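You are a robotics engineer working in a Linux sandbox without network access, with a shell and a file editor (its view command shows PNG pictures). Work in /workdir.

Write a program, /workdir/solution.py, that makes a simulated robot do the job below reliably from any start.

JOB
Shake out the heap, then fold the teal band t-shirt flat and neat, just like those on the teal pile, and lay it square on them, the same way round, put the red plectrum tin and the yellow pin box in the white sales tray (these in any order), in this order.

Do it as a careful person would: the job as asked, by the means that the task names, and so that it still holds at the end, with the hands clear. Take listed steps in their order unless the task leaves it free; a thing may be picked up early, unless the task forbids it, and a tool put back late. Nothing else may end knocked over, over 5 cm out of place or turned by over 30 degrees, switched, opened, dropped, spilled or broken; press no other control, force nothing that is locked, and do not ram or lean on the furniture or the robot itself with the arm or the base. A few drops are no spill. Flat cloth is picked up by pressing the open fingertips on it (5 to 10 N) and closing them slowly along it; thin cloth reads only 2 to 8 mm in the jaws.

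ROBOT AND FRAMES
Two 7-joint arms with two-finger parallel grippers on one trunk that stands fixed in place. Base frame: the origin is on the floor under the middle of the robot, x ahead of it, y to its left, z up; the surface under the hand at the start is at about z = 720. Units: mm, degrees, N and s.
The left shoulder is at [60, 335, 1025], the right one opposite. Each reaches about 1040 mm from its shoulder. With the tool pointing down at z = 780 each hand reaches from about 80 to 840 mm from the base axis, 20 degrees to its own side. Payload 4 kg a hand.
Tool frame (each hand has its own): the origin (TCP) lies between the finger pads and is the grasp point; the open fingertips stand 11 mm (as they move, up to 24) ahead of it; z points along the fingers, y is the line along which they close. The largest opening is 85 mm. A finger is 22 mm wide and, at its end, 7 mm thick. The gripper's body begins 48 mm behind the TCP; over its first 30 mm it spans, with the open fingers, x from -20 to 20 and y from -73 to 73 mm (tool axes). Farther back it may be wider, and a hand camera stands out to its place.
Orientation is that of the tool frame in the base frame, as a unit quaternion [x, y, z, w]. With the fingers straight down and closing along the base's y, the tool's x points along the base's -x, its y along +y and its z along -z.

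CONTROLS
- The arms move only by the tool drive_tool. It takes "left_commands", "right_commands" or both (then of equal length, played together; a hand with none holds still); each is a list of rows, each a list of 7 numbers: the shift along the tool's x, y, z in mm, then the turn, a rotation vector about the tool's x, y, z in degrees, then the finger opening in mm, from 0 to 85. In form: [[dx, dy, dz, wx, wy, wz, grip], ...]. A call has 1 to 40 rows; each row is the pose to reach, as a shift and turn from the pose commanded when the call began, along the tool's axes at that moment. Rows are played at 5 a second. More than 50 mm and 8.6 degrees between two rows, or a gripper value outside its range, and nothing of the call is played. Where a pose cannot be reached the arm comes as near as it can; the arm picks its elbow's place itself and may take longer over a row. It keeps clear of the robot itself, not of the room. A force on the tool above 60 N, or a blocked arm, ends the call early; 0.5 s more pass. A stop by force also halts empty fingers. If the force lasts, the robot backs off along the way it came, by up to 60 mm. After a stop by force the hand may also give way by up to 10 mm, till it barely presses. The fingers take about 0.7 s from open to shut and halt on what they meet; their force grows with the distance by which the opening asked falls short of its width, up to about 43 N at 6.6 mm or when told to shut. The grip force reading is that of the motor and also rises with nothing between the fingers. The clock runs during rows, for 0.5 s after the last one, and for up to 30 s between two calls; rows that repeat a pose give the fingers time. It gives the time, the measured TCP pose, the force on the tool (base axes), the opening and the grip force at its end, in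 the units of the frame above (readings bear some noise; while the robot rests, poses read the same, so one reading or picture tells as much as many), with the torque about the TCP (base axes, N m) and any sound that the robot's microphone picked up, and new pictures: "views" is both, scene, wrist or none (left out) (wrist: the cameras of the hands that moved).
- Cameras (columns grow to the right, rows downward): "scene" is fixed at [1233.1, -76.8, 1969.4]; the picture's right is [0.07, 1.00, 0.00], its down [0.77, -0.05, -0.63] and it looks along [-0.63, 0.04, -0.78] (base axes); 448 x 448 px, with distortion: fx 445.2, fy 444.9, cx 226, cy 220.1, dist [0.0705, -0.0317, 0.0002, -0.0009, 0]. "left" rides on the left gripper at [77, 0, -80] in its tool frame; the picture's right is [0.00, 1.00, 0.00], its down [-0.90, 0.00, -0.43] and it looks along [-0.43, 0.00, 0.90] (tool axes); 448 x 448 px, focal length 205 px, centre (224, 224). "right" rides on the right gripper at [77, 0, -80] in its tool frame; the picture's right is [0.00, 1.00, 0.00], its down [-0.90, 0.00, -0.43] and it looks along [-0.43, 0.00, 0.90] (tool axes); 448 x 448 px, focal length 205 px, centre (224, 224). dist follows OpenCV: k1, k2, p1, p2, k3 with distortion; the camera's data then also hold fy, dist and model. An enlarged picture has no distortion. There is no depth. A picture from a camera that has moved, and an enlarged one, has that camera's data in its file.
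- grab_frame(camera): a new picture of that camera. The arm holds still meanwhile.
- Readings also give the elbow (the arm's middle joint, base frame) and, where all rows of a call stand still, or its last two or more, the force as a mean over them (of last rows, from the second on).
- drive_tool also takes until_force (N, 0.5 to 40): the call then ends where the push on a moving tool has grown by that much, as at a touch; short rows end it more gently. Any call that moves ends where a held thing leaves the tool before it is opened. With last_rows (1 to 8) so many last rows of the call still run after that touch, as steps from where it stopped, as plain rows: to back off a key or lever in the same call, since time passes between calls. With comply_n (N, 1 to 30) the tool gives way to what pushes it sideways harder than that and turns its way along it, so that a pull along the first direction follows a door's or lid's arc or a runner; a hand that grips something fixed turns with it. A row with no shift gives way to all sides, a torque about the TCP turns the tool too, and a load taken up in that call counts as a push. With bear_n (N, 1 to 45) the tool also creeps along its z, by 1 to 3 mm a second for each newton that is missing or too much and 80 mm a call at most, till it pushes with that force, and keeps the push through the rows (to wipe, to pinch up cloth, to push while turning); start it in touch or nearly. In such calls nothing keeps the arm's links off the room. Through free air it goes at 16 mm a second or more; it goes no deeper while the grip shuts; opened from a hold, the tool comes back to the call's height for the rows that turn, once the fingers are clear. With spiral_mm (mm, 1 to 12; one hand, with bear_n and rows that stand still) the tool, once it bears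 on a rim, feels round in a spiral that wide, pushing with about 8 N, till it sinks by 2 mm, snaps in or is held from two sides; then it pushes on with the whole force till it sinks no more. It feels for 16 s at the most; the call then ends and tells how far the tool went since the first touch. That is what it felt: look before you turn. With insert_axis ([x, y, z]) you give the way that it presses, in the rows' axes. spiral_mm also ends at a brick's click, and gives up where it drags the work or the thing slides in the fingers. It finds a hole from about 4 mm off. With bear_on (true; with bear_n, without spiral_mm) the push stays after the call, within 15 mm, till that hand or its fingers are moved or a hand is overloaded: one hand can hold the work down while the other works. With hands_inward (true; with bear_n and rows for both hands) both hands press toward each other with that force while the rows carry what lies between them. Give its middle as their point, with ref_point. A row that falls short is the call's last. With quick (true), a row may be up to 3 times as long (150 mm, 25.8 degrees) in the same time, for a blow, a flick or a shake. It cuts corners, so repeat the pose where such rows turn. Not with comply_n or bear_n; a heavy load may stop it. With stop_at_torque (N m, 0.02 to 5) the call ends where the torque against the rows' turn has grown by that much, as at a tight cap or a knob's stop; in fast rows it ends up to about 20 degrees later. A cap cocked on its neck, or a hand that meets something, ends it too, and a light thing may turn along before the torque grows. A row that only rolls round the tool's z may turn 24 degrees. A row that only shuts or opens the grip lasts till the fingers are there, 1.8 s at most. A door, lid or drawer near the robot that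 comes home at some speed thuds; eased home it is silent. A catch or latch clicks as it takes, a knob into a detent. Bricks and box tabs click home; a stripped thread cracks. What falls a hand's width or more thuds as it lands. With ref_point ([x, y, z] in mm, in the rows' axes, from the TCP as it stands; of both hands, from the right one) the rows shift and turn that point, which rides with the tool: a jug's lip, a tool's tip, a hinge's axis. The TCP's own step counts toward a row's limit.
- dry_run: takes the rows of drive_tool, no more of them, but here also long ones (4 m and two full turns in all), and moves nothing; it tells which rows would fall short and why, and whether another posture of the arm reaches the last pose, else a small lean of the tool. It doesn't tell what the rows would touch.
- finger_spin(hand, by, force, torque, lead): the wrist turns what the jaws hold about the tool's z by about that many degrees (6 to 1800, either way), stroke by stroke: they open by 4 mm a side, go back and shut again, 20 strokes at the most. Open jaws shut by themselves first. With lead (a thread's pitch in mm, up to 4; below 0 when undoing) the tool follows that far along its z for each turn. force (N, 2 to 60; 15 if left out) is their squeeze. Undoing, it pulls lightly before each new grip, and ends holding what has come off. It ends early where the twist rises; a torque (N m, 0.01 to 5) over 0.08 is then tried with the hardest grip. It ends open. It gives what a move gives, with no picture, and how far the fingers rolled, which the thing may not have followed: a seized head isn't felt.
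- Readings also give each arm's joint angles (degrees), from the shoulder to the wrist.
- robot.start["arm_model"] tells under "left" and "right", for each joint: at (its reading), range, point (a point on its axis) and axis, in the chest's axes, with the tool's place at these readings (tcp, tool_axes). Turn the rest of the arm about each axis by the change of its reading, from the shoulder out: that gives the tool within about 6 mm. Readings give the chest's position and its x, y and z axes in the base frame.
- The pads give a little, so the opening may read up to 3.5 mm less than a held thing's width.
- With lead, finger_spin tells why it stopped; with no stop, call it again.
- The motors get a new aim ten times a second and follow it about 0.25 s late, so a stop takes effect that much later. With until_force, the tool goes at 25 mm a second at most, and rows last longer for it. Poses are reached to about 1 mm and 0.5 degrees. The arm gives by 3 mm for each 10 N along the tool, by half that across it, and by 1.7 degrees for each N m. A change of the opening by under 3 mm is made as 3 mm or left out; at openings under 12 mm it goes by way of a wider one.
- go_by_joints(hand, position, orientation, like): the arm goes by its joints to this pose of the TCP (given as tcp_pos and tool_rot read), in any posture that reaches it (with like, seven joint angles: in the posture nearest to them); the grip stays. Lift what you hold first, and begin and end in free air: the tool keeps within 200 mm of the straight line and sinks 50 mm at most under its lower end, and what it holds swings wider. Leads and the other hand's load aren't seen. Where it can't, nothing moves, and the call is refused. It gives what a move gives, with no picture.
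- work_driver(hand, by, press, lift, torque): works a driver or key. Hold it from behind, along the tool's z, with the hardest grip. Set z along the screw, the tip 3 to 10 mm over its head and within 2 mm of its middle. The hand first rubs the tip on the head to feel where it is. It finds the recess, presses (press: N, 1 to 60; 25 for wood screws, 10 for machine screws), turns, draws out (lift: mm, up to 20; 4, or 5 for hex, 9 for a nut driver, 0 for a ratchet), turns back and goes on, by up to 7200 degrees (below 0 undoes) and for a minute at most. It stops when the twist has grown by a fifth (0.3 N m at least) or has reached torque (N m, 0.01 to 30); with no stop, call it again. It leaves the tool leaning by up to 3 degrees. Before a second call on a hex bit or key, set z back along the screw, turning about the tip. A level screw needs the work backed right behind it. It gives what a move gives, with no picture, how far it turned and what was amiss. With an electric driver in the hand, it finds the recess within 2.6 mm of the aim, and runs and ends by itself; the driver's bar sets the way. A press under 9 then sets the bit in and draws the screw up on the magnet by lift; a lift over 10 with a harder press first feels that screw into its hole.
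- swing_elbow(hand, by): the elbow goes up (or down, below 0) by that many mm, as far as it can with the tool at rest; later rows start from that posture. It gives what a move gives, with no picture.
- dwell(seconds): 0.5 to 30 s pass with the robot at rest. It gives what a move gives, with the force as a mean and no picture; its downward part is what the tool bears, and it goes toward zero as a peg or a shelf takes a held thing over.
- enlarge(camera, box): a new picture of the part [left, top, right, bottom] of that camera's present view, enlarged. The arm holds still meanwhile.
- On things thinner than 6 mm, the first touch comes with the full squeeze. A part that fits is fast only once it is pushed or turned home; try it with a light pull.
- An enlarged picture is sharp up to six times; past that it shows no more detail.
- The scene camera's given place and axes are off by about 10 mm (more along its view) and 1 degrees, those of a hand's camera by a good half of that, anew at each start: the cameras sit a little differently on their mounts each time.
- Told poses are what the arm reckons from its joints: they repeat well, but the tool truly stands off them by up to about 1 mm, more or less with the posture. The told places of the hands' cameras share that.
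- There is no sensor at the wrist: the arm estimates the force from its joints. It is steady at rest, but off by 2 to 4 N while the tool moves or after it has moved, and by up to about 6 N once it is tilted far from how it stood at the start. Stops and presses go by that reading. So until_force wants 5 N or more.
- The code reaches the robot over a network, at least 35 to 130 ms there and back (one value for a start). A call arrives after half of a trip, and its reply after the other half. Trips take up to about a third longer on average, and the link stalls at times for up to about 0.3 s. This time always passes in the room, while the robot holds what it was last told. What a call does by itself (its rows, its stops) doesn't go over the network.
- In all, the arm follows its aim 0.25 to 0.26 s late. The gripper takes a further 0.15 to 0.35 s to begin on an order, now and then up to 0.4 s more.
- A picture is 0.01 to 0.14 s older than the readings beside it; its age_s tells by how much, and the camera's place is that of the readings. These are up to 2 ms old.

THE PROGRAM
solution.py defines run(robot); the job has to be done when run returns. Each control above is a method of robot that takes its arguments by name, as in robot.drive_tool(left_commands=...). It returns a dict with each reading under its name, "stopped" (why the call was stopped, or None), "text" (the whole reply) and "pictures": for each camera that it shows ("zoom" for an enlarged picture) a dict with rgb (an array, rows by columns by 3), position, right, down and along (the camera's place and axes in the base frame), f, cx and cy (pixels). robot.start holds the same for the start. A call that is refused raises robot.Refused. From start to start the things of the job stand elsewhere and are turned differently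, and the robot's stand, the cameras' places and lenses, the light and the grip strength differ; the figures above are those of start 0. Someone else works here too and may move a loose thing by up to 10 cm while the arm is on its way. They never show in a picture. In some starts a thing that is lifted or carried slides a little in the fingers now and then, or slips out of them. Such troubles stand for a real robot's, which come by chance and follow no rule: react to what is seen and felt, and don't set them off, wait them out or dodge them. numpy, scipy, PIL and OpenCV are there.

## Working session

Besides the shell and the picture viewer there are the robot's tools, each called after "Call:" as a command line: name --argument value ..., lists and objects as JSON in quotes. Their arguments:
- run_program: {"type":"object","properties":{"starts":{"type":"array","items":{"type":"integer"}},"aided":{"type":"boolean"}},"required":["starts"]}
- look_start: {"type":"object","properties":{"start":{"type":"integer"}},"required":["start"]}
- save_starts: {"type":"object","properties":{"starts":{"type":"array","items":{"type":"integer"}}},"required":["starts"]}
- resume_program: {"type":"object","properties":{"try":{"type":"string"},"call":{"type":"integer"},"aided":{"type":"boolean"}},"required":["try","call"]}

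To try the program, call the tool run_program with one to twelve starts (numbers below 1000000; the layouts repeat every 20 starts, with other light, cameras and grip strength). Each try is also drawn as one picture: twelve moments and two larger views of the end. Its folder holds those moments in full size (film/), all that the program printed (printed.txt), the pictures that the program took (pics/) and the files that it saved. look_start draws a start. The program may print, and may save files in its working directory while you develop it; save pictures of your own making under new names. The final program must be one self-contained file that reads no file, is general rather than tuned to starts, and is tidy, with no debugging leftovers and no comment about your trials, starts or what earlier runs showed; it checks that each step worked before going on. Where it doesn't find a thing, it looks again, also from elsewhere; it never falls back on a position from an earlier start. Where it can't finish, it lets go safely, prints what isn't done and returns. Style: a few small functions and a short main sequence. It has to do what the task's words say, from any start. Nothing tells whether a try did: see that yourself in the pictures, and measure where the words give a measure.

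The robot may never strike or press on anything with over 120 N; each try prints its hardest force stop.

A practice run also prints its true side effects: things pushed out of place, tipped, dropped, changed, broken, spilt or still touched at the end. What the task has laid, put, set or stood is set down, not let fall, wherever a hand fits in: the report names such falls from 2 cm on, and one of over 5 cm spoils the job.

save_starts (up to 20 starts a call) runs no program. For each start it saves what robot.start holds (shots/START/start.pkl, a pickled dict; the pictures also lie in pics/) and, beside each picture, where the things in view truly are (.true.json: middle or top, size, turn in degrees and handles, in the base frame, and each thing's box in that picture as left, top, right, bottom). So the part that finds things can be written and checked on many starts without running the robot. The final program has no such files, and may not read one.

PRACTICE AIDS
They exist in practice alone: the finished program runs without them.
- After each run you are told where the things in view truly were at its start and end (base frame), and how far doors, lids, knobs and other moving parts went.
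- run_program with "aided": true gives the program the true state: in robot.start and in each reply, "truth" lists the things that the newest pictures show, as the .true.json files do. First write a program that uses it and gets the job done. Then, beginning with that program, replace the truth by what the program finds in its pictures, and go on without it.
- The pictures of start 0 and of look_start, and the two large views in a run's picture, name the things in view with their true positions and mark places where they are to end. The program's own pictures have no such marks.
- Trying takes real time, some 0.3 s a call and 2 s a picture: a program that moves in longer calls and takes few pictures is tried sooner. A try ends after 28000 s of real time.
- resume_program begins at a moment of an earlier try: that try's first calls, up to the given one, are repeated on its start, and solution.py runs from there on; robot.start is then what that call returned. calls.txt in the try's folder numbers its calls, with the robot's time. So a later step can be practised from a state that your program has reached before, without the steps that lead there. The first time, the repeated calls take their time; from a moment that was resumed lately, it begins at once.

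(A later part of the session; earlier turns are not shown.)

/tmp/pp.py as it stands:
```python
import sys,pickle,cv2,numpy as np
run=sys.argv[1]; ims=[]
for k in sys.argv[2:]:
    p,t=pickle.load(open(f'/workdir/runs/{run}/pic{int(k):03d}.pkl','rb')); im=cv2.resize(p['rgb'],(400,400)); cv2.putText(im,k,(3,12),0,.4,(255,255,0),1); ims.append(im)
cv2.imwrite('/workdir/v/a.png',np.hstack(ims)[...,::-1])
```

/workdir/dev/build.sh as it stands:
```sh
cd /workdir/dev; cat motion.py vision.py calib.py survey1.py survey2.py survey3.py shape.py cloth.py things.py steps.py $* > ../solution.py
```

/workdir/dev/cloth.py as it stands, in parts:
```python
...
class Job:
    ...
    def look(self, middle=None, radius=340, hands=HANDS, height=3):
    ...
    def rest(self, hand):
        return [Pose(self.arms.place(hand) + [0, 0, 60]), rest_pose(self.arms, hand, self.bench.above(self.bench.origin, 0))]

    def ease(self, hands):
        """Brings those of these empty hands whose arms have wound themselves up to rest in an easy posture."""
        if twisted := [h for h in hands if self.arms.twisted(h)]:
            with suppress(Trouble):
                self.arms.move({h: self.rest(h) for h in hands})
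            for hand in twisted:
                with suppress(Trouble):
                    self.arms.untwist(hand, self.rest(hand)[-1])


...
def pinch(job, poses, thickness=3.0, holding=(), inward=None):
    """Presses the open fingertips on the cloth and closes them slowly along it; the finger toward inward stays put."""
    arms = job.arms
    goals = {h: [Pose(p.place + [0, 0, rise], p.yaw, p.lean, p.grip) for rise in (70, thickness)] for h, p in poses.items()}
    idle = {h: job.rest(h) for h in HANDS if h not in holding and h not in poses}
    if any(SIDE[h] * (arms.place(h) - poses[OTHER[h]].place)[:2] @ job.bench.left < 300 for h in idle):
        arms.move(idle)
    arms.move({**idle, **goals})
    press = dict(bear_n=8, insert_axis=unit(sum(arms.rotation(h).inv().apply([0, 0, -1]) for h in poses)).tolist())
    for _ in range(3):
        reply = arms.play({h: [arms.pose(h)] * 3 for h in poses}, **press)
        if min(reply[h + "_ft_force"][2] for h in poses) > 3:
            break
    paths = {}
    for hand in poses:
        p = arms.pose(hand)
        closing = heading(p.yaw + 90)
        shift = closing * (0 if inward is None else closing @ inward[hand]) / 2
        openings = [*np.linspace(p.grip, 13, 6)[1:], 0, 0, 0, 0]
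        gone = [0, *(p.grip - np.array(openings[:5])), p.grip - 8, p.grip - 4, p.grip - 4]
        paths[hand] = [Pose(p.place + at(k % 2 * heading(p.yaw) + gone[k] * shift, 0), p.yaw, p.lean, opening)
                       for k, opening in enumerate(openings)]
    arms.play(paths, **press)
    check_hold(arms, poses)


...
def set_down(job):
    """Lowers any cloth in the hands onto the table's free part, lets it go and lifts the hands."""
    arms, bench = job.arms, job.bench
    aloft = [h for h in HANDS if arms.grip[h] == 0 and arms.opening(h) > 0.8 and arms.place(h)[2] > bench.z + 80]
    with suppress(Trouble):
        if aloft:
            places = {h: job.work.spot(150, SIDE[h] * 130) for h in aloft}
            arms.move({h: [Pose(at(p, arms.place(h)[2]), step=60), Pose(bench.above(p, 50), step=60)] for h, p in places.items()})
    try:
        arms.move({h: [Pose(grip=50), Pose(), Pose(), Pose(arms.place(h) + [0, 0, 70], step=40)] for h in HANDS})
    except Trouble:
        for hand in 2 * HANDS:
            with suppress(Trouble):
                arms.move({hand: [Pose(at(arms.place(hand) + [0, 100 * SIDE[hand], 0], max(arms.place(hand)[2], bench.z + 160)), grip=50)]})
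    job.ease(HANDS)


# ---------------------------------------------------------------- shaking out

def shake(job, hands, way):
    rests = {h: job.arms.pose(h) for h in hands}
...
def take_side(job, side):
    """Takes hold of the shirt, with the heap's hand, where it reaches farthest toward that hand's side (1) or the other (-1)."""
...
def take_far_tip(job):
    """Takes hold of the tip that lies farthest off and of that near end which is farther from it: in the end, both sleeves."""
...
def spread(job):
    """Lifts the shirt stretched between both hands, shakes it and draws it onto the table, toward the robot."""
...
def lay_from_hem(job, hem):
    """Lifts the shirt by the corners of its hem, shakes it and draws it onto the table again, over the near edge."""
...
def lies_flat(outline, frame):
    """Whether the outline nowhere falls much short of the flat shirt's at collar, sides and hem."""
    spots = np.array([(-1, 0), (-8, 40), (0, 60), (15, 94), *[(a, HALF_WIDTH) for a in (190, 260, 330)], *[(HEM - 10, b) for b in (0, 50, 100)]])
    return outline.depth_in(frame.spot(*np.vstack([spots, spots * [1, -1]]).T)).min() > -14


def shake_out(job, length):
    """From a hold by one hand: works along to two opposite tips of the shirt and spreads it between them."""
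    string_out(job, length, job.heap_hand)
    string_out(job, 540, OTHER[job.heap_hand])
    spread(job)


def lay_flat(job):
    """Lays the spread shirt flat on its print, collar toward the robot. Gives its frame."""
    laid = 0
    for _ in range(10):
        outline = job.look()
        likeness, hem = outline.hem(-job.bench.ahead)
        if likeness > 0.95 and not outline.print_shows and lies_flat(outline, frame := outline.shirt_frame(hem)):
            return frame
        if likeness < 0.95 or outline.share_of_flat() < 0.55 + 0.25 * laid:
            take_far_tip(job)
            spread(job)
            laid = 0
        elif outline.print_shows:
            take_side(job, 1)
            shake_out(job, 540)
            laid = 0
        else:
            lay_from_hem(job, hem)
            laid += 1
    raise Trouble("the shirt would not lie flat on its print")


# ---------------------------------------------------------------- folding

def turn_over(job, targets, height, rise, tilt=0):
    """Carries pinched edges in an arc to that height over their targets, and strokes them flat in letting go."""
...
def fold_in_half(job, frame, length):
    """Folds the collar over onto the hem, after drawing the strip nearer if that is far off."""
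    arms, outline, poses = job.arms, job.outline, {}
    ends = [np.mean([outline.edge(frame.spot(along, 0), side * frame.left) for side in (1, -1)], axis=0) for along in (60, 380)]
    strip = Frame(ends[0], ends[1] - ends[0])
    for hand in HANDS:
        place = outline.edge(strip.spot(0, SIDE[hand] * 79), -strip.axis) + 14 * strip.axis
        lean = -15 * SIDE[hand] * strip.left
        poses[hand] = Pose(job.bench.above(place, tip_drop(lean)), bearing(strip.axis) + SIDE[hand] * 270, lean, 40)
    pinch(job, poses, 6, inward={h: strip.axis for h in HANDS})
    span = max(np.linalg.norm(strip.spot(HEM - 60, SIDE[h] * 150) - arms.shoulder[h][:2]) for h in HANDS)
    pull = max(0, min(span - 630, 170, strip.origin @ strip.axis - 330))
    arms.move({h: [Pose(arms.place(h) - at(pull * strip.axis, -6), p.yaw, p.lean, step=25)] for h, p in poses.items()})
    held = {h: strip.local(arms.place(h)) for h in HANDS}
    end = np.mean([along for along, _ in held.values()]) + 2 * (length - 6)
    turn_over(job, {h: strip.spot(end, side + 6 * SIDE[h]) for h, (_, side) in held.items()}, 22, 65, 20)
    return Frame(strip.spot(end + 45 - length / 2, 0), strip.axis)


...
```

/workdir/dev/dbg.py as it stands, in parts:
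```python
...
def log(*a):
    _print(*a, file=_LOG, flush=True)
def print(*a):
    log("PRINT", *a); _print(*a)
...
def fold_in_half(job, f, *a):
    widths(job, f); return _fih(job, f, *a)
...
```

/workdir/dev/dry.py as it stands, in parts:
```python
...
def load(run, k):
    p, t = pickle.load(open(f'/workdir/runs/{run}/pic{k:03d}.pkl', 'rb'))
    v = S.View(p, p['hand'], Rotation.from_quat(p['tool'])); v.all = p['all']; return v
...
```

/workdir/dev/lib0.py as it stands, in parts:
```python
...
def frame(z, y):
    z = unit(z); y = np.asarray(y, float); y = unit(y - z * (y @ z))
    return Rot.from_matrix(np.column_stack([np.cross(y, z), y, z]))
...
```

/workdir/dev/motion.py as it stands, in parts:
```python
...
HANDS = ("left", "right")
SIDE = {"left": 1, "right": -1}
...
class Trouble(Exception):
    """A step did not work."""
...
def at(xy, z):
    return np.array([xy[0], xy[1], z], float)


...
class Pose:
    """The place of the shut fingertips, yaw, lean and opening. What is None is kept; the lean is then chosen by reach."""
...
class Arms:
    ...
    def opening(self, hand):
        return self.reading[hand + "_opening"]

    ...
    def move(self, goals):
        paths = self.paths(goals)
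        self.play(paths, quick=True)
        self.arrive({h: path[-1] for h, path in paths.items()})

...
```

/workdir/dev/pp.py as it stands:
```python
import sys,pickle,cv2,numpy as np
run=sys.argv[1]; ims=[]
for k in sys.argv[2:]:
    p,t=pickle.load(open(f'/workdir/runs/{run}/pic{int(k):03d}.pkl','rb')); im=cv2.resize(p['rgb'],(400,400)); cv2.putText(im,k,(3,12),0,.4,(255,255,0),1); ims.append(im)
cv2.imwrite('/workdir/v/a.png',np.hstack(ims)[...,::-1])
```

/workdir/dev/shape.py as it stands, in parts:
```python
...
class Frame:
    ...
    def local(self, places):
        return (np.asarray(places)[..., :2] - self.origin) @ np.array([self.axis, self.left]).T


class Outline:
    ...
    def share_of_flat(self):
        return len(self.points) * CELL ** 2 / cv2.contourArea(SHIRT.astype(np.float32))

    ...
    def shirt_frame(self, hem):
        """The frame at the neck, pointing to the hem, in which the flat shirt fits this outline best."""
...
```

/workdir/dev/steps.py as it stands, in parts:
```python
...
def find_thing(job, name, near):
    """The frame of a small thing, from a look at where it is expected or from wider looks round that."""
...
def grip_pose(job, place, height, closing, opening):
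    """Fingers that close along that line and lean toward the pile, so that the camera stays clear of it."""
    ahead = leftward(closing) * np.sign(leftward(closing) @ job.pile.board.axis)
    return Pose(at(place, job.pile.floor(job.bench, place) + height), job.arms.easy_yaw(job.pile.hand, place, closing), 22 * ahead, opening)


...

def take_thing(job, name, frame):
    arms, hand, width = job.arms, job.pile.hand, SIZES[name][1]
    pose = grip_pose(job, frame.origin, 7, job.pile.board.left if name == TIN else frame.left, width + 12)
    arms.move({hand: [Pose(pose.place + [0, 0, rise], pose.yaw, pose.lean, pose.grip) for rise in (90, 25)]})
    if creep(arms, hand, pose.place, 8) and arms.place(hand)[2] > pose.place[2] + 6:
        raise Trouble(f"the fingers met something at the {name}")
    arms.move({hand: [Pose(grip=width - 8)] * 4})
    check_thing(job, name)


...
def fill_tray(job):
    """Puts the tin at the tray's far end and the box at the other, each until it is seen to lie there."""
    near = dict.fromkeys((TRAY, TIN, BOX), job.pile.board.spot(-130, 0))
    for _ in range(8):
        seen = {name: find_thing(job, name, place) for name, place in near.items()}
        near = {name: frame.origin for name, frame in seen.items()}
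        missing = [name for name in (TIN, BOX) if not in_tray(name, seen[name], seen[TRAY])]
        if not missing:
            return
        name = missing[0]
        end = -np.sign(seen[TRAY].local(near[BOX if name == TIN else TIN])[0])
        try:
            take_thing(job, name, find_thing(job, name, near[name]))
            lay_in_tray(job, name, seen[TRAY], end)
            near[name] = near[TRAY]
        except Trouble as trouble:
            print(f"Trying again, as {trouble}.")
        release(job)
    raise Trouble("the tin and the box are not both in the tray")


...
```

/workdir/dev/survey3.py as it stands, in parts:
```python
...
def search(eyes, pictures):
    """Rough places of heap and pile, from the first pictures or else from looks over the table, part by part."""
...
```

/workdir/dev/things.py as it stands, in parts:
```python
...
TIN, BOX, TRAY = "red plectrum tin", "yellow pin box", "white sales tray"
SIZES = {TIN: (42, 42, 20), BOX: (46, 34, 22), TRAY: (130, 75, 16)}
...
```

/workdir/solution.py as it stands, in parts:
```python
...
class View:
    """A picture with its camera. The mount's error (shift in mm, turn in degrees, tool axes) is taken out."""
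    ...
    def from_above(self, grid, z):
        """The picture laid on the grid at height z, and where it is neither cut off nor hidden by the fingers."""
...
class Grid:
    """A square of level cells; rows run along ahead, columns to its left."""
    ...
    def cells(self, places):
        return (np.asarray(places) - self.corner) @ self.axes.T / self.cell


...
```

View /workdir/v/b.png

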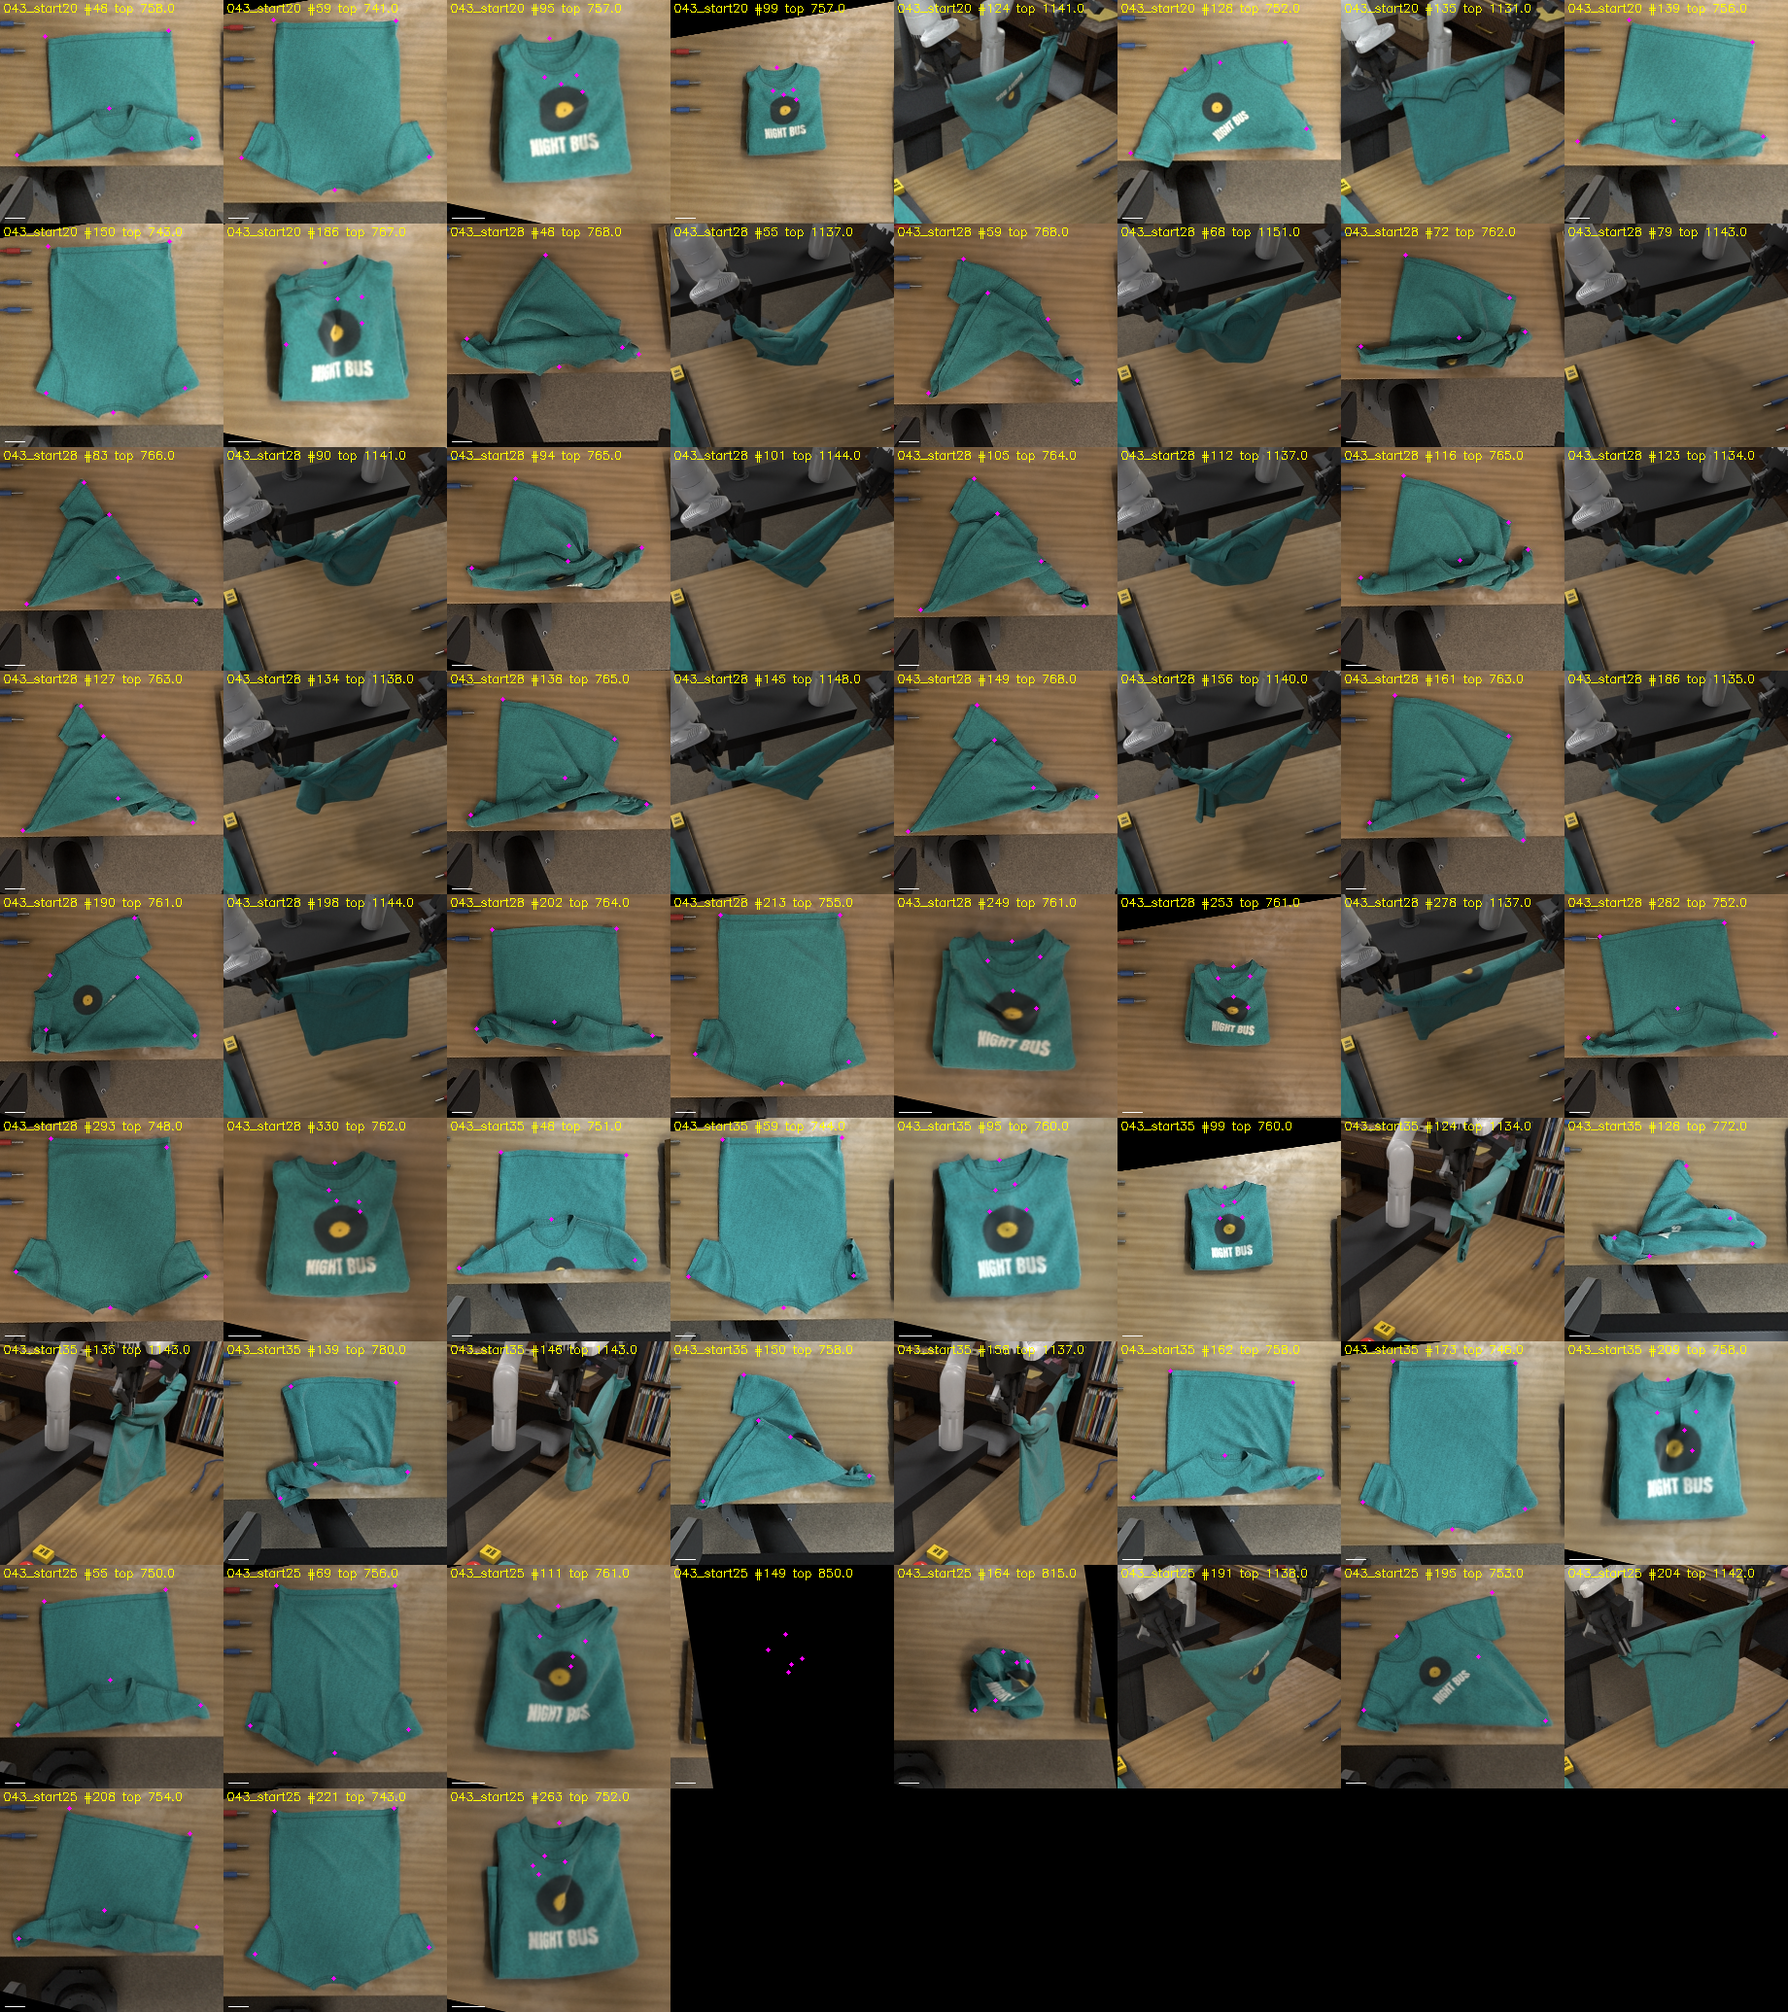

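```bash
cd /workdir && cat > dev/t14.py <<'E'
import sys, glob, re, ast, numpy as np
for run in sorted(sum([glob.glob('/workdir/runs/'+p) for p in sys.argv[1:]],[])):
    L=open(run+'/log.txt').read().split('\n')
    for i,l in enumerate(L):
        if l.startswith('widths'):
            tr=lambda l: ast.literal_eval('['+re.search(r'(\[\[.*\]\]) (\[[^\]]*\]) (\S+) (\S+)',l).expand(r'\1,\2,\3,\4')+']')
            b=tr(L[i-1]); out=[]
            for j in range(i+1,i+30):
                if 'find_packet/look' in L[j] and 'enlarge' in L[j]: a=tr(L[j]); break
                m=re.search(r'l \[([^\]]*)\].* r \[([^\]]*)\].*@fold/fold_in_half(.*)',L[j])
                if m: out.append((m.group(3),round((float(m.group(1).split(',')[0])+float(m.group(2).split(',')[0]))/2)))
            box=next(x for x in L[j:] if x.startswith('box')); n=[float(x) for x in re.findall(r'-?\d+\.?\d*',box)]
            pin=[x for k,x in out if k=='/pinch'][-1]; pull=[x for k,x in out if k==''][0]; end=[x for k,x in out if k=='/turn_over'][0]
            hb=(b[0][0][0]+b[0][1][0])/2; ha=(a[0][0][0]+a[0][1][0])/2
            print(run[14:].ljust(12),'neck',b[1][0],'pinch',pin-b[1][0],'pulled',pin-pull,'travel',end-pull,'| hem moved',round(ha-hb+pin-pull),'neck-end',a[1][0]-end,'neck-hem',round(a[1][0]-ha),'fold-start',round(n[0]-n[3]/2-pull),'len',n[3],'w',n[4],'top',a[3])
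E
python dev/t14.py '039*' '040*' '043*'; grep -n "met something" -B14 -A12 runs/043_start25/log.txt | sed 's/real=[0-9]*//; s/\[\[.*\]\]//' | cut -c1-250
```

```text
341-found white sales tray [ 649.5 -541.9] 87
342-#301 t=598.5  n=2 r [581.3, -502.6, 991.5] F[0.3, -0.2, -1.9] o=84.7 q=[-14, 30, 9, 76, -8, 68, 25] @fill_tray/find_thing
343-#302 enlarge right  [901.0, -505.0, 812.0] 0.28 863.0 @fill_tray/find_thing
344-found red plectrum tin [ 652.8 -442.9] 90
345-#303 t=600.3  n=2 r [582.1, -502.2, 992.4] F[-0.2, -0.2, -2.3] o=84.7 q=[-14, 30, 9, 77, -8, 67, 25] @fill_tray/find_thing
346-#304 enlarge right  [901.0, -505.0, 812.0] 0.28 863.0 @fill_tray/find_thing
347-#305 t=601.8  n=3 r [581.1, -392.4, 1045.8] F[0.3, -0.1, -2.0] o=84.7 q=[-2, 25, 8, 75, -5, 74, 11] @fill_tray/find_thing
348-#306 enlarge right  [901.0, -505.0, 812.0] 0.28 863.0 @fill_tray/find_thing
349-found yellow pin box [ 661.8 -381.6] 176
350-#307 t=603.7  n=2 r [586.4, -442.5, 991.6] F[0.1, 0.3, -1.5] o=84.7 q=[-8, 29, 8, 79, -6, 66, 18] @fill_tray/find_thing
351-#308 enlarge right  [901.0, -505.0, 812.0] 0.28 863.0 @fill_tray/find_thing
352-found red plectrum tin [ 651.8 -444.9] 90
353-#309 t=606.6  n=3 r [642.7, -444.7, 802.2] F[1.3, -1.0, -2.1] o=54.1 q=[-9, 43, 8, 99, -34, 20, 44] @fill_tray/take_thing
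354-#310 t=608.3  n=4 r [643.8, -444.5, 787.0] F[1.7, 1.4, 0.7] o=54.1 q=[-10, 44, 7, 99, -34, 18, 45] !stopped in row 4 (right hand): the force on the tool changed by as much as was asked; the commanded pose now lies on the row's line, as far along 
355:PRINT Trying again, as the fingers met something at the red plectrum tin.
356-#311 t=610.9  n=8 r [642.2, -444.6, 896.1] F[0.6, -0.5, -2.3] o=61.9 q=[-4, 34, 16, 95, -27, 34, 36] @fill_tray/release
357-#312 t=613.2  n=4 r [583.8, -541.3, 992.3] F[0.3, -0.3, -2.3] o=84.7 q=[-16, 33, 13, 73, -11, 69, 30] @fill_tray/find_thing
358-#313 enlarge right  [902.0, -505.0, 812.0] 0.28 863.0 @fill_tray/find_thing
359-found white sales tray [ 649.4 -542.7] 87
360-#314 t=615.1  n=2 r [586.1, -443.3, 991.1] F[-0.3, 0.7, -2.2] o=84.7 q=[-5, 29, 12, 79, -8, 66, 19] @fill_tray/find_thing
361-#315 enlarge right  [902.0, -505.0, 812.0] 0.28 863.0 @fill_tray/find_thing
362-found red plectrum tin [ 651.8 -443.9] 45
363-#316 t=617.5  n=2 r [593.9, -383.2, 991.3] F[-0.7, 0.5, -0.8] o=84.7 q=[1, 28, 12, 80, -8, 65, 12] @fill_tray/find_thing
364-#317 enlarge right  [902.0, -505.0, 812.0] 0.28 863.0 @fill_tray/find_thing
365-found yellow pin box [ 661.2 -383. ] 176
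366-#318 t=619.9  n=2 r [587.1, -441.9, 993.9] F[-0.1, 0.0, -1.3] o=84.7 q=[-6, 28, 12, 79, -8, 66, 19] @fill_tray/find_thing
367-#319 enlarge right  [902.0, -505.0, 812.0] 0.28 863.0 @fill_tray/find_thingTraceback (most recent call last):
  File "/workdir/dev/t14.py", line 13, in <module>
    pin=[x for k,x in out if k=='/pinch'][-1]; pull=[x for k,x in out if k==''][0]; end=[x for k,x in out if k=='/turn_over'][0]
        ~~~~~~~~~~~~~~~~~~~~~~~~~~~~~~~~~^^^^
IndexError: list index out of range
```

```bash
cd /workdir && sed -i "s#@fold/fold_in_half(.\*)'#@fold/(?:fold_in_half/)?fold_in_half(.*)'#" dev/t14.py && python dev/t14.py '039*' '040*' '043*'; grep "fold_in_half" runs/043_start24/log.txt | sed 's/F\[[^]]*\]//g; s/q=\[[^]]*\]//g' | cut -c1-200; grep -n "find_thing\|found" runs/043_start25/log.txt | grep -v "t=" | sed 's/\[\[.*\]\]//' | cut -c1-100 | grep found | tail -14; python dev/show.py 043_start25,043_start35 6 300 0 'snap$|side_view' >/dev/null; python dev/pp.py 043_start25 300 302 304 306 308
```

```text
039_start11  neck 366.0 pinch 37.0 pulled 82 travel 411 | hem moved 32 neck-end 29.0 neck-hem 48 fold-start 228 len 214.0 w 209.0 top 757.0
039_start18  neck 356.0 pinch 37.0 pulled 62 travel 398 | hem moved 38 neck-end 28.0 neck-hem 28 fold-start 226 len 206.0 w 188.0 top 760.0
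039_start2   neck 518.0 pinch 38.0 pulled 169 travel 402 | hem moved 38 neck-end 32.0 neck-hem 36 fold-start 230 len 205.0 w 190.0 top 759.0
039_start5   neck 613.0 pinch 39.0 pulled 170 travel 394 | hem moved 30 neck-end 51.0 neck-hem 56 fold-start 229 len 218.0 w 198.0 top 760.0
039_start9   neck 366.0 pinch 35.0 pulled 79 travel 410 | hem moved 24 neck-end 32.0 neck-hem 51 fold-start 224 len 219.0 w 198.0 top 762.0
040_start20  neck 417.0 pinch 38.0 pulled 137 travel 413 | hem moved 52 neck-end 32.0 neck-hem 42 fold-start 239 len 204.0 w 187.0 top 765.0
040_start21  neck 566.0 pinch 40.0 pulled 171 travel 405 | hem moved 40 neck-end 32.0 neck-hem 40 fold-start 237 len 208.0 w 200.0 top 763.0
040_start23  neck 412.0 pinch 42.0 pulled 135 travel 407 | hem moved 22 neck-end 49.0 neck-hem 71 fold-start 229 len 226.0 w 176.0 top 758.0
040_start25  neck 614.0 pinch 32.0 pulled 170 travel 405 | hem moved 23 neck-end 46.0 neck-hem 56 fold-start 226 len 225.0 w 206.0 top 759.0
040_start27  neck 313.0 pinch 38.0 pulled 34 travel 406 | hem moved 37 neck-end 35.0 neck-hem 53 fold-start 231 len 214.0 w 183.0 top 761.0
040_start31  neck 369.0 pinch 42.0 pulled 90 travel 401 | hem moved 24 neck-end 26.0 neck-hem 50 fold-start 221 len 206.0 w 188.0 top 759.0
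040_start34  neck 420.0 pinch 38.0 pulled 146 travel 408 | hem moved 26 neck-end 34.0 neck-hem 60 fold-start 229 len 216.0 w 196.0 top 758.0
040_start35  neck 363.0 pinch 36.0 pulled 76 travel 407 | hem moved 36 neck-end 24.0 neck-hem 40 fold-start 229 len 202.0 w 196.0 top 762.0
040_start37  neck 312.0 pinch 36.0 pulled 29 travel 411 | hem moved 22 neck-end 33.0 neck-hem 54 fold-start 227 len 216.0 w 190.0 top 757.0
040_start38  neck 352.0 pinch 47.0 pulled 80 travel 401 | hem moved 64 neck-end 43.0 neck-hem 30 fold-start 244 len 201.0 w 174.0 top 764.0
043_start20  neck 413.0 pinch 38.0 pulled 131 travel 420 | hem moved 36 neck-end 31.0 neck-hem 58 fold-start 237 len 216.0 w 190.0 top 757.0
043_start20  neck 414.0 pinch 40.0 pulled 133 travel 420 | hem moved 53 neck-end 38.0 neck-hem 53 fold-start 246 len 211.0 w 191.0 top 767.0
043_start24  neck 466.0 pinch 41.0 pulled 169 travel 410 | hem moved 44 neck-end 36.0 neck-hem 46 fold-start 240 len 211.0 w 185.0 top 765.0
043_start25  neck 615.0 pinch 36.0 pulled 170 travel 411 | hem moved 50 neck-end 51.0 neck-hem 49 fold-start 250 len 219.0 w 208.0 top 761.0
043_start25  neck 610.0 pinch 37.0 pulled 171 travel 413 | hem moved 40 neck-end 58.0 neck-hem 62 fold-start 247 len 228.0 w 203.0 top 752.0
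043_start28  neck 412.0 pinch 35.0 pulled 130 travel 419 | hem moved 50 neck-end 18.0 neck-hem 27 fold-start 240 len 200.0 w 199.0 top 761.0
043_start28  neck 412.0 pinch 37.0 pulled 130 travel 419 | hem moved 43 neck-end 23.0 neck-hem 50 fold-start 240 len 206.0 w 196.0 top 762.0
043_start35  neck 361.0 pinch 34.0 pulled 80 travel 415 | hem moved 35 neck-end 25.0 neck-hem 42 fold-start 232 len 208.0 w 197.0 top 760.0
043_start35  neck 368.0 pinch 36.0 pulled 85 travel 415 | hem moved 47 neck-end 39.0 neck-hem 49 fold-start 240 len 216.0 w 191.0 top 758.0
043_start37  neck 316.0 pinch 39.0 pulled 29 travel 416 | hem moved 54 neck-end 31.0 neck-hem 30 fold-start 243 len 208.0 w 192.0 top 756.0
#89 t=174.3 real=1340 n=6 l [488.4, 174.8, 751.5]  o=40.0  r [490.6, 5.4, 751.1]  o=39.7  @fold/fold_in_half/fold_in_half/pinch
#90 t=175.5 real=1355 n=3 l [490.7, 174.2, 746.1]  o=41.2  r [490.5, 5.5, 747.8]  o=40.0  @fold/fold_in_half/fold_in_half/pinch
#91 t=178.3 real=1407 n=9 l [506.9, 173.1, 748.5]  o=3.7  r [507.8, 6.5, 749.3]  o=4.3  @fold/fold_in_half/fold_in_half/pinch
#92 t=180.5 real=1438 n=7 l [336.8, 173.8, 751.0]  o=3.1  r [338.4, 4.2, 751.9]  o=4.3  @fold/fold_in_half/fold_in_half
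#93 t=185.1 real=1499 n=14 l [748.5, 182.3, 766.3]  o=3.1  r [748.1, -5.7, 768.0]  o=4.3  @fold/fold_in_half/fold_in_half/turn_over
#94 t=187.9 real=1530 n=8 l [775.7, 182.8, 840.7]  o=23.9  r [775.5, -7.4, 842.8]  o=24.5  @fold/fold_in_half/fold_in_half/turn_over/let_go
344:found red plectrum tin [ 652.8 -442.9] 90
349:found yellow pin box [ 661.8 -381.6] 176
352:found red plectrum tin [ 651.8 -444.9] 90
359:found white sales tray [ 649.4 -542.7] 87
362:found red plectrum tin [ 651.8 -443.9] 45
365:found yellow pin box [ 661.2 -383. ] 176
368:found red plectrum tin [ 651.3 -444.4] 90
378:found white sales tray [ 649.4 -545.8] 87
381:found red plectrum tin [ 648.4 -570.7] 90
384:found yellow pin box [ 660.6 -383. ] 175
387:found yellow pin box [ 661.4 -383. ] 175
397:found white sales tray [ 649.4 -545.9] 87
400:found red plectrum tin [ 648.9 -572.2] 90
403:found yellow pin box [ 651.6 -515.4] 180
```

View /workdir/v/a.png

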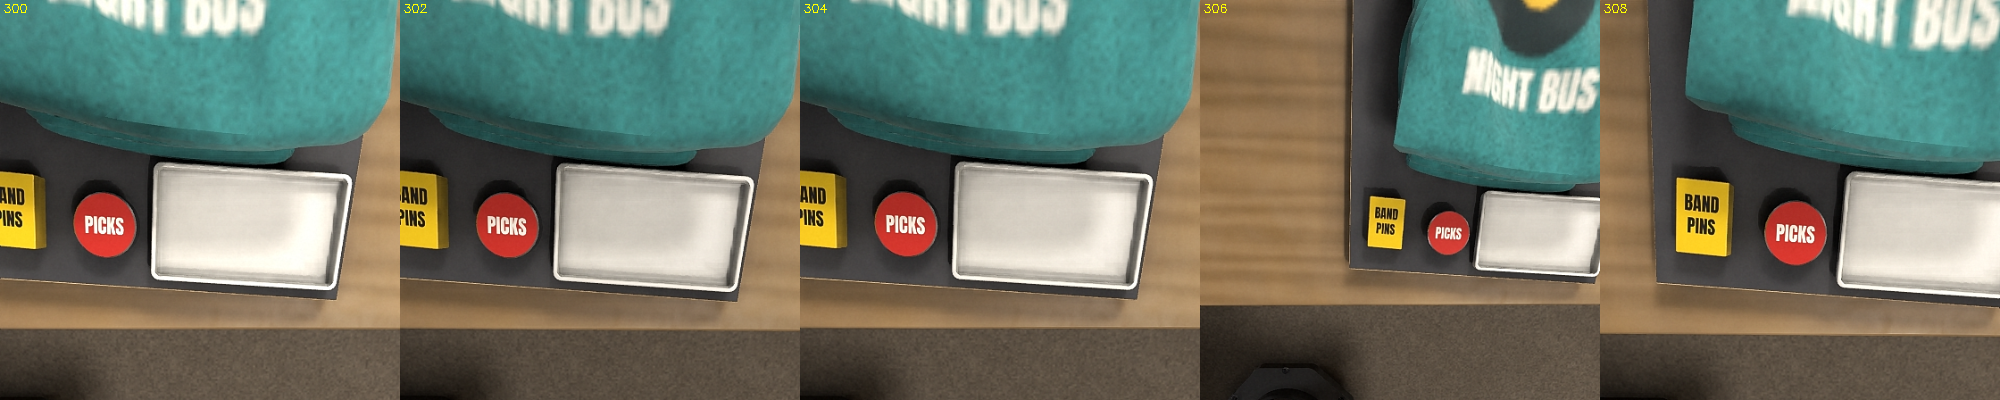

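```bash
cd /workdir && python - <<'E'
import sys; sys.path.insert(0,'dev'); from ed import sub
sub('cloth.py',
('''        arms.move(idle)
    arms.move({**idle, **goals})''','''        arms.move(idle)
    else:
        goals.update(idle)
    arms.move(goals)'''),
("2 * (length - 6)","2 * (length - 8)"),
(('''    try:
        arms.move({h: [Pose(grip=50), Pose(), Pose(), Pose(arms.place(h) + [0, 0, 70]''','''

# ---------------------------------------------------------------- shaking out'''),
'''    with suppress(Trouble):
        arms.move({h: [Pose(grip=min(50, arms.opening(h) + 25)), Pose(), Pose(), Pose(arms.place(h) + [0, 0, 70], None, arms.pose(h).lean, step=40)]
                   for h in HANDS})
    job.withdraw()
'''),
('''    def ease(self, hands):''','''    def withdraw(self):
        """Takes both hands to rest; arms that are in each other's way are first drawn apart, in turn."""
        arms = self.arms
        for _ in range(4):
            with suppress(Trouble):
                if arms.place("left")[1] > arms.place("right")[1] + 150:
                    arms.move({h: self.rest(h) for h in HANDS})
                    break
            for hand in HANDS:
                with suppress(Trouble):
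                    place = arms.place(hand) + [0, 80 * SIDE[hand], 0]
                    arms.move({hand: [Pose(at(place, max(place[2], self.bench.z + 160)), None, arms.pose(hand).lean)]})
        self.ease(HANDS)

    def ease(self, hands):'''),
(('''    laid = 0
    for _ in range(10):''','''

# ---------------------------------------------------------------- folding'''),
'''    laid = spreads = 0
    for _ in range(10):
        outline = job.look()
        likeness, hem = outline.hem(-job.bench.ahead)
        if likeness > 0.95 and not outline.print_shows and lies_flat(outline, frame := outline.shirt_frame(hem)):
            return frame
        if likeness < 0.95 or outline.share_of_flat() < 0.55 + 0.25 * laid:
            if spreads == 3:
                break
            take_far_tip(job)
            spread(job)
            laid, spreads = 0, spreads + 1
        elif outline.print_shows:
            take_side(job, 1)
            shake_out(job, 540)
            laid = spreads = 0
        else:
            lay_from_hem(job, hem)
            laid += 1
    raise Trouble("the shirt would not lie flat on its print")
'''))
sub('steps.py',
('''def take_thing(job, name, frame):
    arms, hand, width = job.arms, job.pile.hand, SIZES[name][1]
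    pose = grip_pose(job, frame.origin, 7,''','''def take_thing(job, name, frame, tray):
    """Grips the thing, a little off its middle where the tray leaves the finger little room."""
    arms, hand, width = job.arms, job.pile.hand, SIZES[name][1]
    along = tray.local(frame.origin)[0]
    offset = np.sign(along) * np.clip((20 + (SIZES[TRAY][0] + width) / 2 - abs(along)) / 2, 0, 4)
    pose = grip_pose(job, frame.origin + offset * tray.axis, 7,'''),
("take_thing(job, name, find_thing(job, name, near[name]))","take_thing(job, name, find_thing(job, name, near[name]), seen[TRAY])"),
('''    with suppress(Trouble):
        job.arms.move({h: job.rest(h) for h in HANDS})''','''    job.withdraw()'''))
E
sh dev/build.sh && python dev/dry.py 0 5 16 18 2>&1 | grep -v "measures\|plectrum tin \[\|pin box \[" | cut -c1-200 | head -20; ls -d runs/*start16 runs/*start36 2>/dev/null; python - <<'E'
import pickle,json,glob
T={}
for f in glob.glob('/workdir/shots/16/pics/*.true.json')+glob.glob('/workdir/shots/16/*.true.json'):
    d=json.load(open(f)); d=d if isinstance(d,list) else d.get('things',d)
    for t in d: T[(t['name'],tuple(t.get('centre',[])))]=t
for f in glob.glob('/workdir/runs/006_start16/pic*.pkl'):
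    p,t=pickle.load(open(f,'rb'))
    for t in p.get('all') or []: T[(t['name'],tuple(t.get('centre',[])))]=t
for k,t in sorted(T.items()): print(k,t.get('size'),t.get('yaw'))
E
```

```text
0 done t 201 work [404. -24.] depth 30.0 shift [0. 0.]
5 done t 232 work [595.  14.] depth 30.0 shift [-65. 200.]
   TROUBLE the left hand does not reach the cloth run/shirt_onto_pile/lay_flat/lay_from_hem/pinch_pose/loud
The shirt has to be begun again, as the left hand does not reach the cloth.
   TROUBLE the left hand does not reach [ 587. -566.  742.] run/shirt_onto_pile/fold/retry/<lambda>/fold_in_half/turn_over/complete/loud
   TROUBLE the left hand does not reach [ 599. -579.  742.] run/shirt_onto_pile/fold/retry/<lambda>/fold_in_half/turn_over/complete/loud
The shirt has to be begun again, as the left hand does not reach [ 599. -579.  742.].
   TROUBLE the left hand does not reach [ 587. -566.  742.] run/shirt_onto_pile/fold/retry/<lambda>/fold_in_half/turn_over/complete/loud
   TROUBLE the left hand does not reach [ 599. -579.  742.] run/shirt_onto_pile/fold/retry/<lambda>/fold_in_half/turn_over/complete/loud
The shirt has to be begun again, as the left hand does not reach [ 599. -579.  742.].
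   TROUBLE the left hand does not reach [ 587. -566.  742.] run/shirt_onto_pile/fold/retry/<lambda>/fold_in_half/turn_over/complete/loud
   TROUBLE the left hand does not reach [ 599. -579.  742.] run/shirt_onto_pile/fold/retry/<lambda>/fold_in_half/turn_over/complete/loud
The shirt has to be begun again, as the left hand does not reach [ 599. -579.  742.].
   TROUBLE the left hand does not reach [ 587. -566.  742.] run/shirt_onto_pile/fold/retry/<lambda>/fold_in_half/turn_over/complete/loud
   TROUBLE the left hand does not reach [ 599. -579.  742.] run/shirt_onto_pile/fold/retry/<lambda>/fold_in_half/turn_over/complete/loud
The shirt has to be begun again, as the left hand does not reach [ 599. -579.  742.].
   TROUBLE the left hand does not reach [ 587. -566.  742.] run/shirt_onto_pile/fold/retry/<lambda>/fold_in_half/turn_over/complete/loud
   TROUBLE the left hand does not reach [ 599. -579.  742.] run/shirt_onto_pile/fold/retry/<lambda>/fold_in_half/turn_over/complete/loud
The shirt has to be begun again, as the left hand does not reach [ 599. -579.  742.].
   TROUBLE the left hand does not reach [ 587. -566.  742.] run/shirt_onto_pile/fold/retry/<lambda>/fold_in_half/turn_over/complete/loud
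runs/006_start16
runs/021_start16
('black merch board', (110.0, -891.0, 734.0)) [270.0, 320.0, 28.0] -126.0
('blue jack lead', (782.0, -358.0, 724.0)) None None
('blue lead plug', (648.0, -441.0, 727.0)) [14.0, 14.0, 34.0] 137.0
('folded teal t-shirt', (146.0, -918.0, 800.0)) [189.0, 229.0, 21.0] -126.0
('folded teal t-shirt', (150.0, -916.0, 758.0)) [189.0, 229.0, 21.0] -127.0
('folded teal t-shirt', (158.0, -914.0, 779.0)) [189.0, 229.0, 21.0] -124.0
('red plectrum tin', (33.0, -784.0, 758.0)) [42.0, 42.0, 20.0] -126.0
('teal band t-shirt', (641.0, -167.0, 751.0)) None None
('tray', ()) [124.0, 69.0] -126.0
('white sales tray', (-22.0, -872.0, 756.0)) [130.0, 75.0, 16.0] -126.0
('yellow pin box', (75.0, -730.0, 759.0)) [34.0, 46.0, 22.0] -126.0
```

Call:
look_start --start 16

```text
time_s: 0.0
left_tcp_pos: [375.6, -26.4, 995.6]
left_tool_rot: [0.0, 1.0, 0.0, 0.001]
left_ft_force: [0.0, 0.0, 0.0]
left_moment: [0.0, 0.0, 0.0]
left_opening: 85.1
left_grasp_force: 0.0
left_joint angles: [50.7, 25.0, 3.6, 83.8, -1.6, 71.2, 133.1]
left_elbow: [177.1, 196.1, 1406.0]
right_tcp_pos: [64.6, -801.5, 1040.6]
right_tool_rot: [0.0, 1.0, 0.0, 0.0]
right_ft_force: [0.0, 0.0, 0.0]
right_moment: [0.0, 0.0, 0.0]
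right_opening: 85.1
right_grasp_force: 0.1
right_joint angles: [-73.5, 23.6, 24.8, 79.2, -9.8, 79.4, -81.7]
right_elbow: [103.0, -495.2, 1409.0]
chest position: [-0.1, 0.0, 1024.8]
chest axes: [[1.0, 0.0, 0.0], [0.0, 1.0, 0.0], [0.0, 0.0, 1.0]]
pictures: runs/044_start16/pics/000_scene.png, runs/044_start16/pics/000_right.png, runs/044_start16/pics/000_left.png
```

View /workdir/runs/044_start16/pics/000_scene.png

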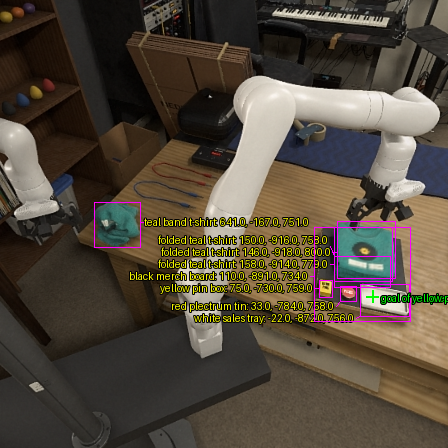

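```bash
cd /workdir && tail -12 runs/021_start16/log.txt | cut -c1-250; cat runs/021_start16/printed.txt | head; ls runs/021_start16; cat > dev/t15.py <<'E'
import sys, os, pickle, numpy as np, cv2
sys.path[:0] = ['/workdir/dev', '/workdir']; os.chdir('/workdir/tmp')
import solution as S, vis
from scipy.spatial.transform import Rotation
def load(run, k):
    p, t = pickle.load(open(f'/workdir/runs/{run}/pic{k:03d}.pkl', 'rb'))
    v = S.View(p, p['hand'], Rotation.from_quat(p['tool'])); v.all = p['all']; return v
V = {k: load('006_start16', k) for k in (7, 9, 17, 18, 19, 20)}
g = S.Grid((350, -450), 800, cell=1.6); out = np.zeros((1000, 1000, 3), 'u1')
for k in (17, 19, 7, 9, 18, 20):
    rgb, shown = V[k].from_above(g, 720); out[shown] = rgb[shown]
out = np.ascontiguousarray(out)
def px(p): c = g.cells(p); return int(c[1]), int(c[0])
for s, c in (((60, 335), (255, 255, 0)), ((60, -335), (255, 0, 0))):
    for r in (712, 977): cv2.circle(out, px(s), int(r / 1.6), c, 1)
    cv2.circle(out, px(s), 5, c, -1)
for x in range(-400, 1101, 100):
    for y in range(-1200, 301, 100): cv2.circle(out, px((x, y)), 1 + (x % 500 == 0 and y % 500 == 0) * 2, (255, 255, 255), -1)
cv2.imwrite('/workdir/v/a.png', out[::-1, ::-1, ::-1])
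E
python dev/t15.py
```

```text
picstail: cannot open 'runs/021_start16/log.txt' for reading: No such file or directory
cat: runs/021_start16/printed.txt: No such file or directory
```

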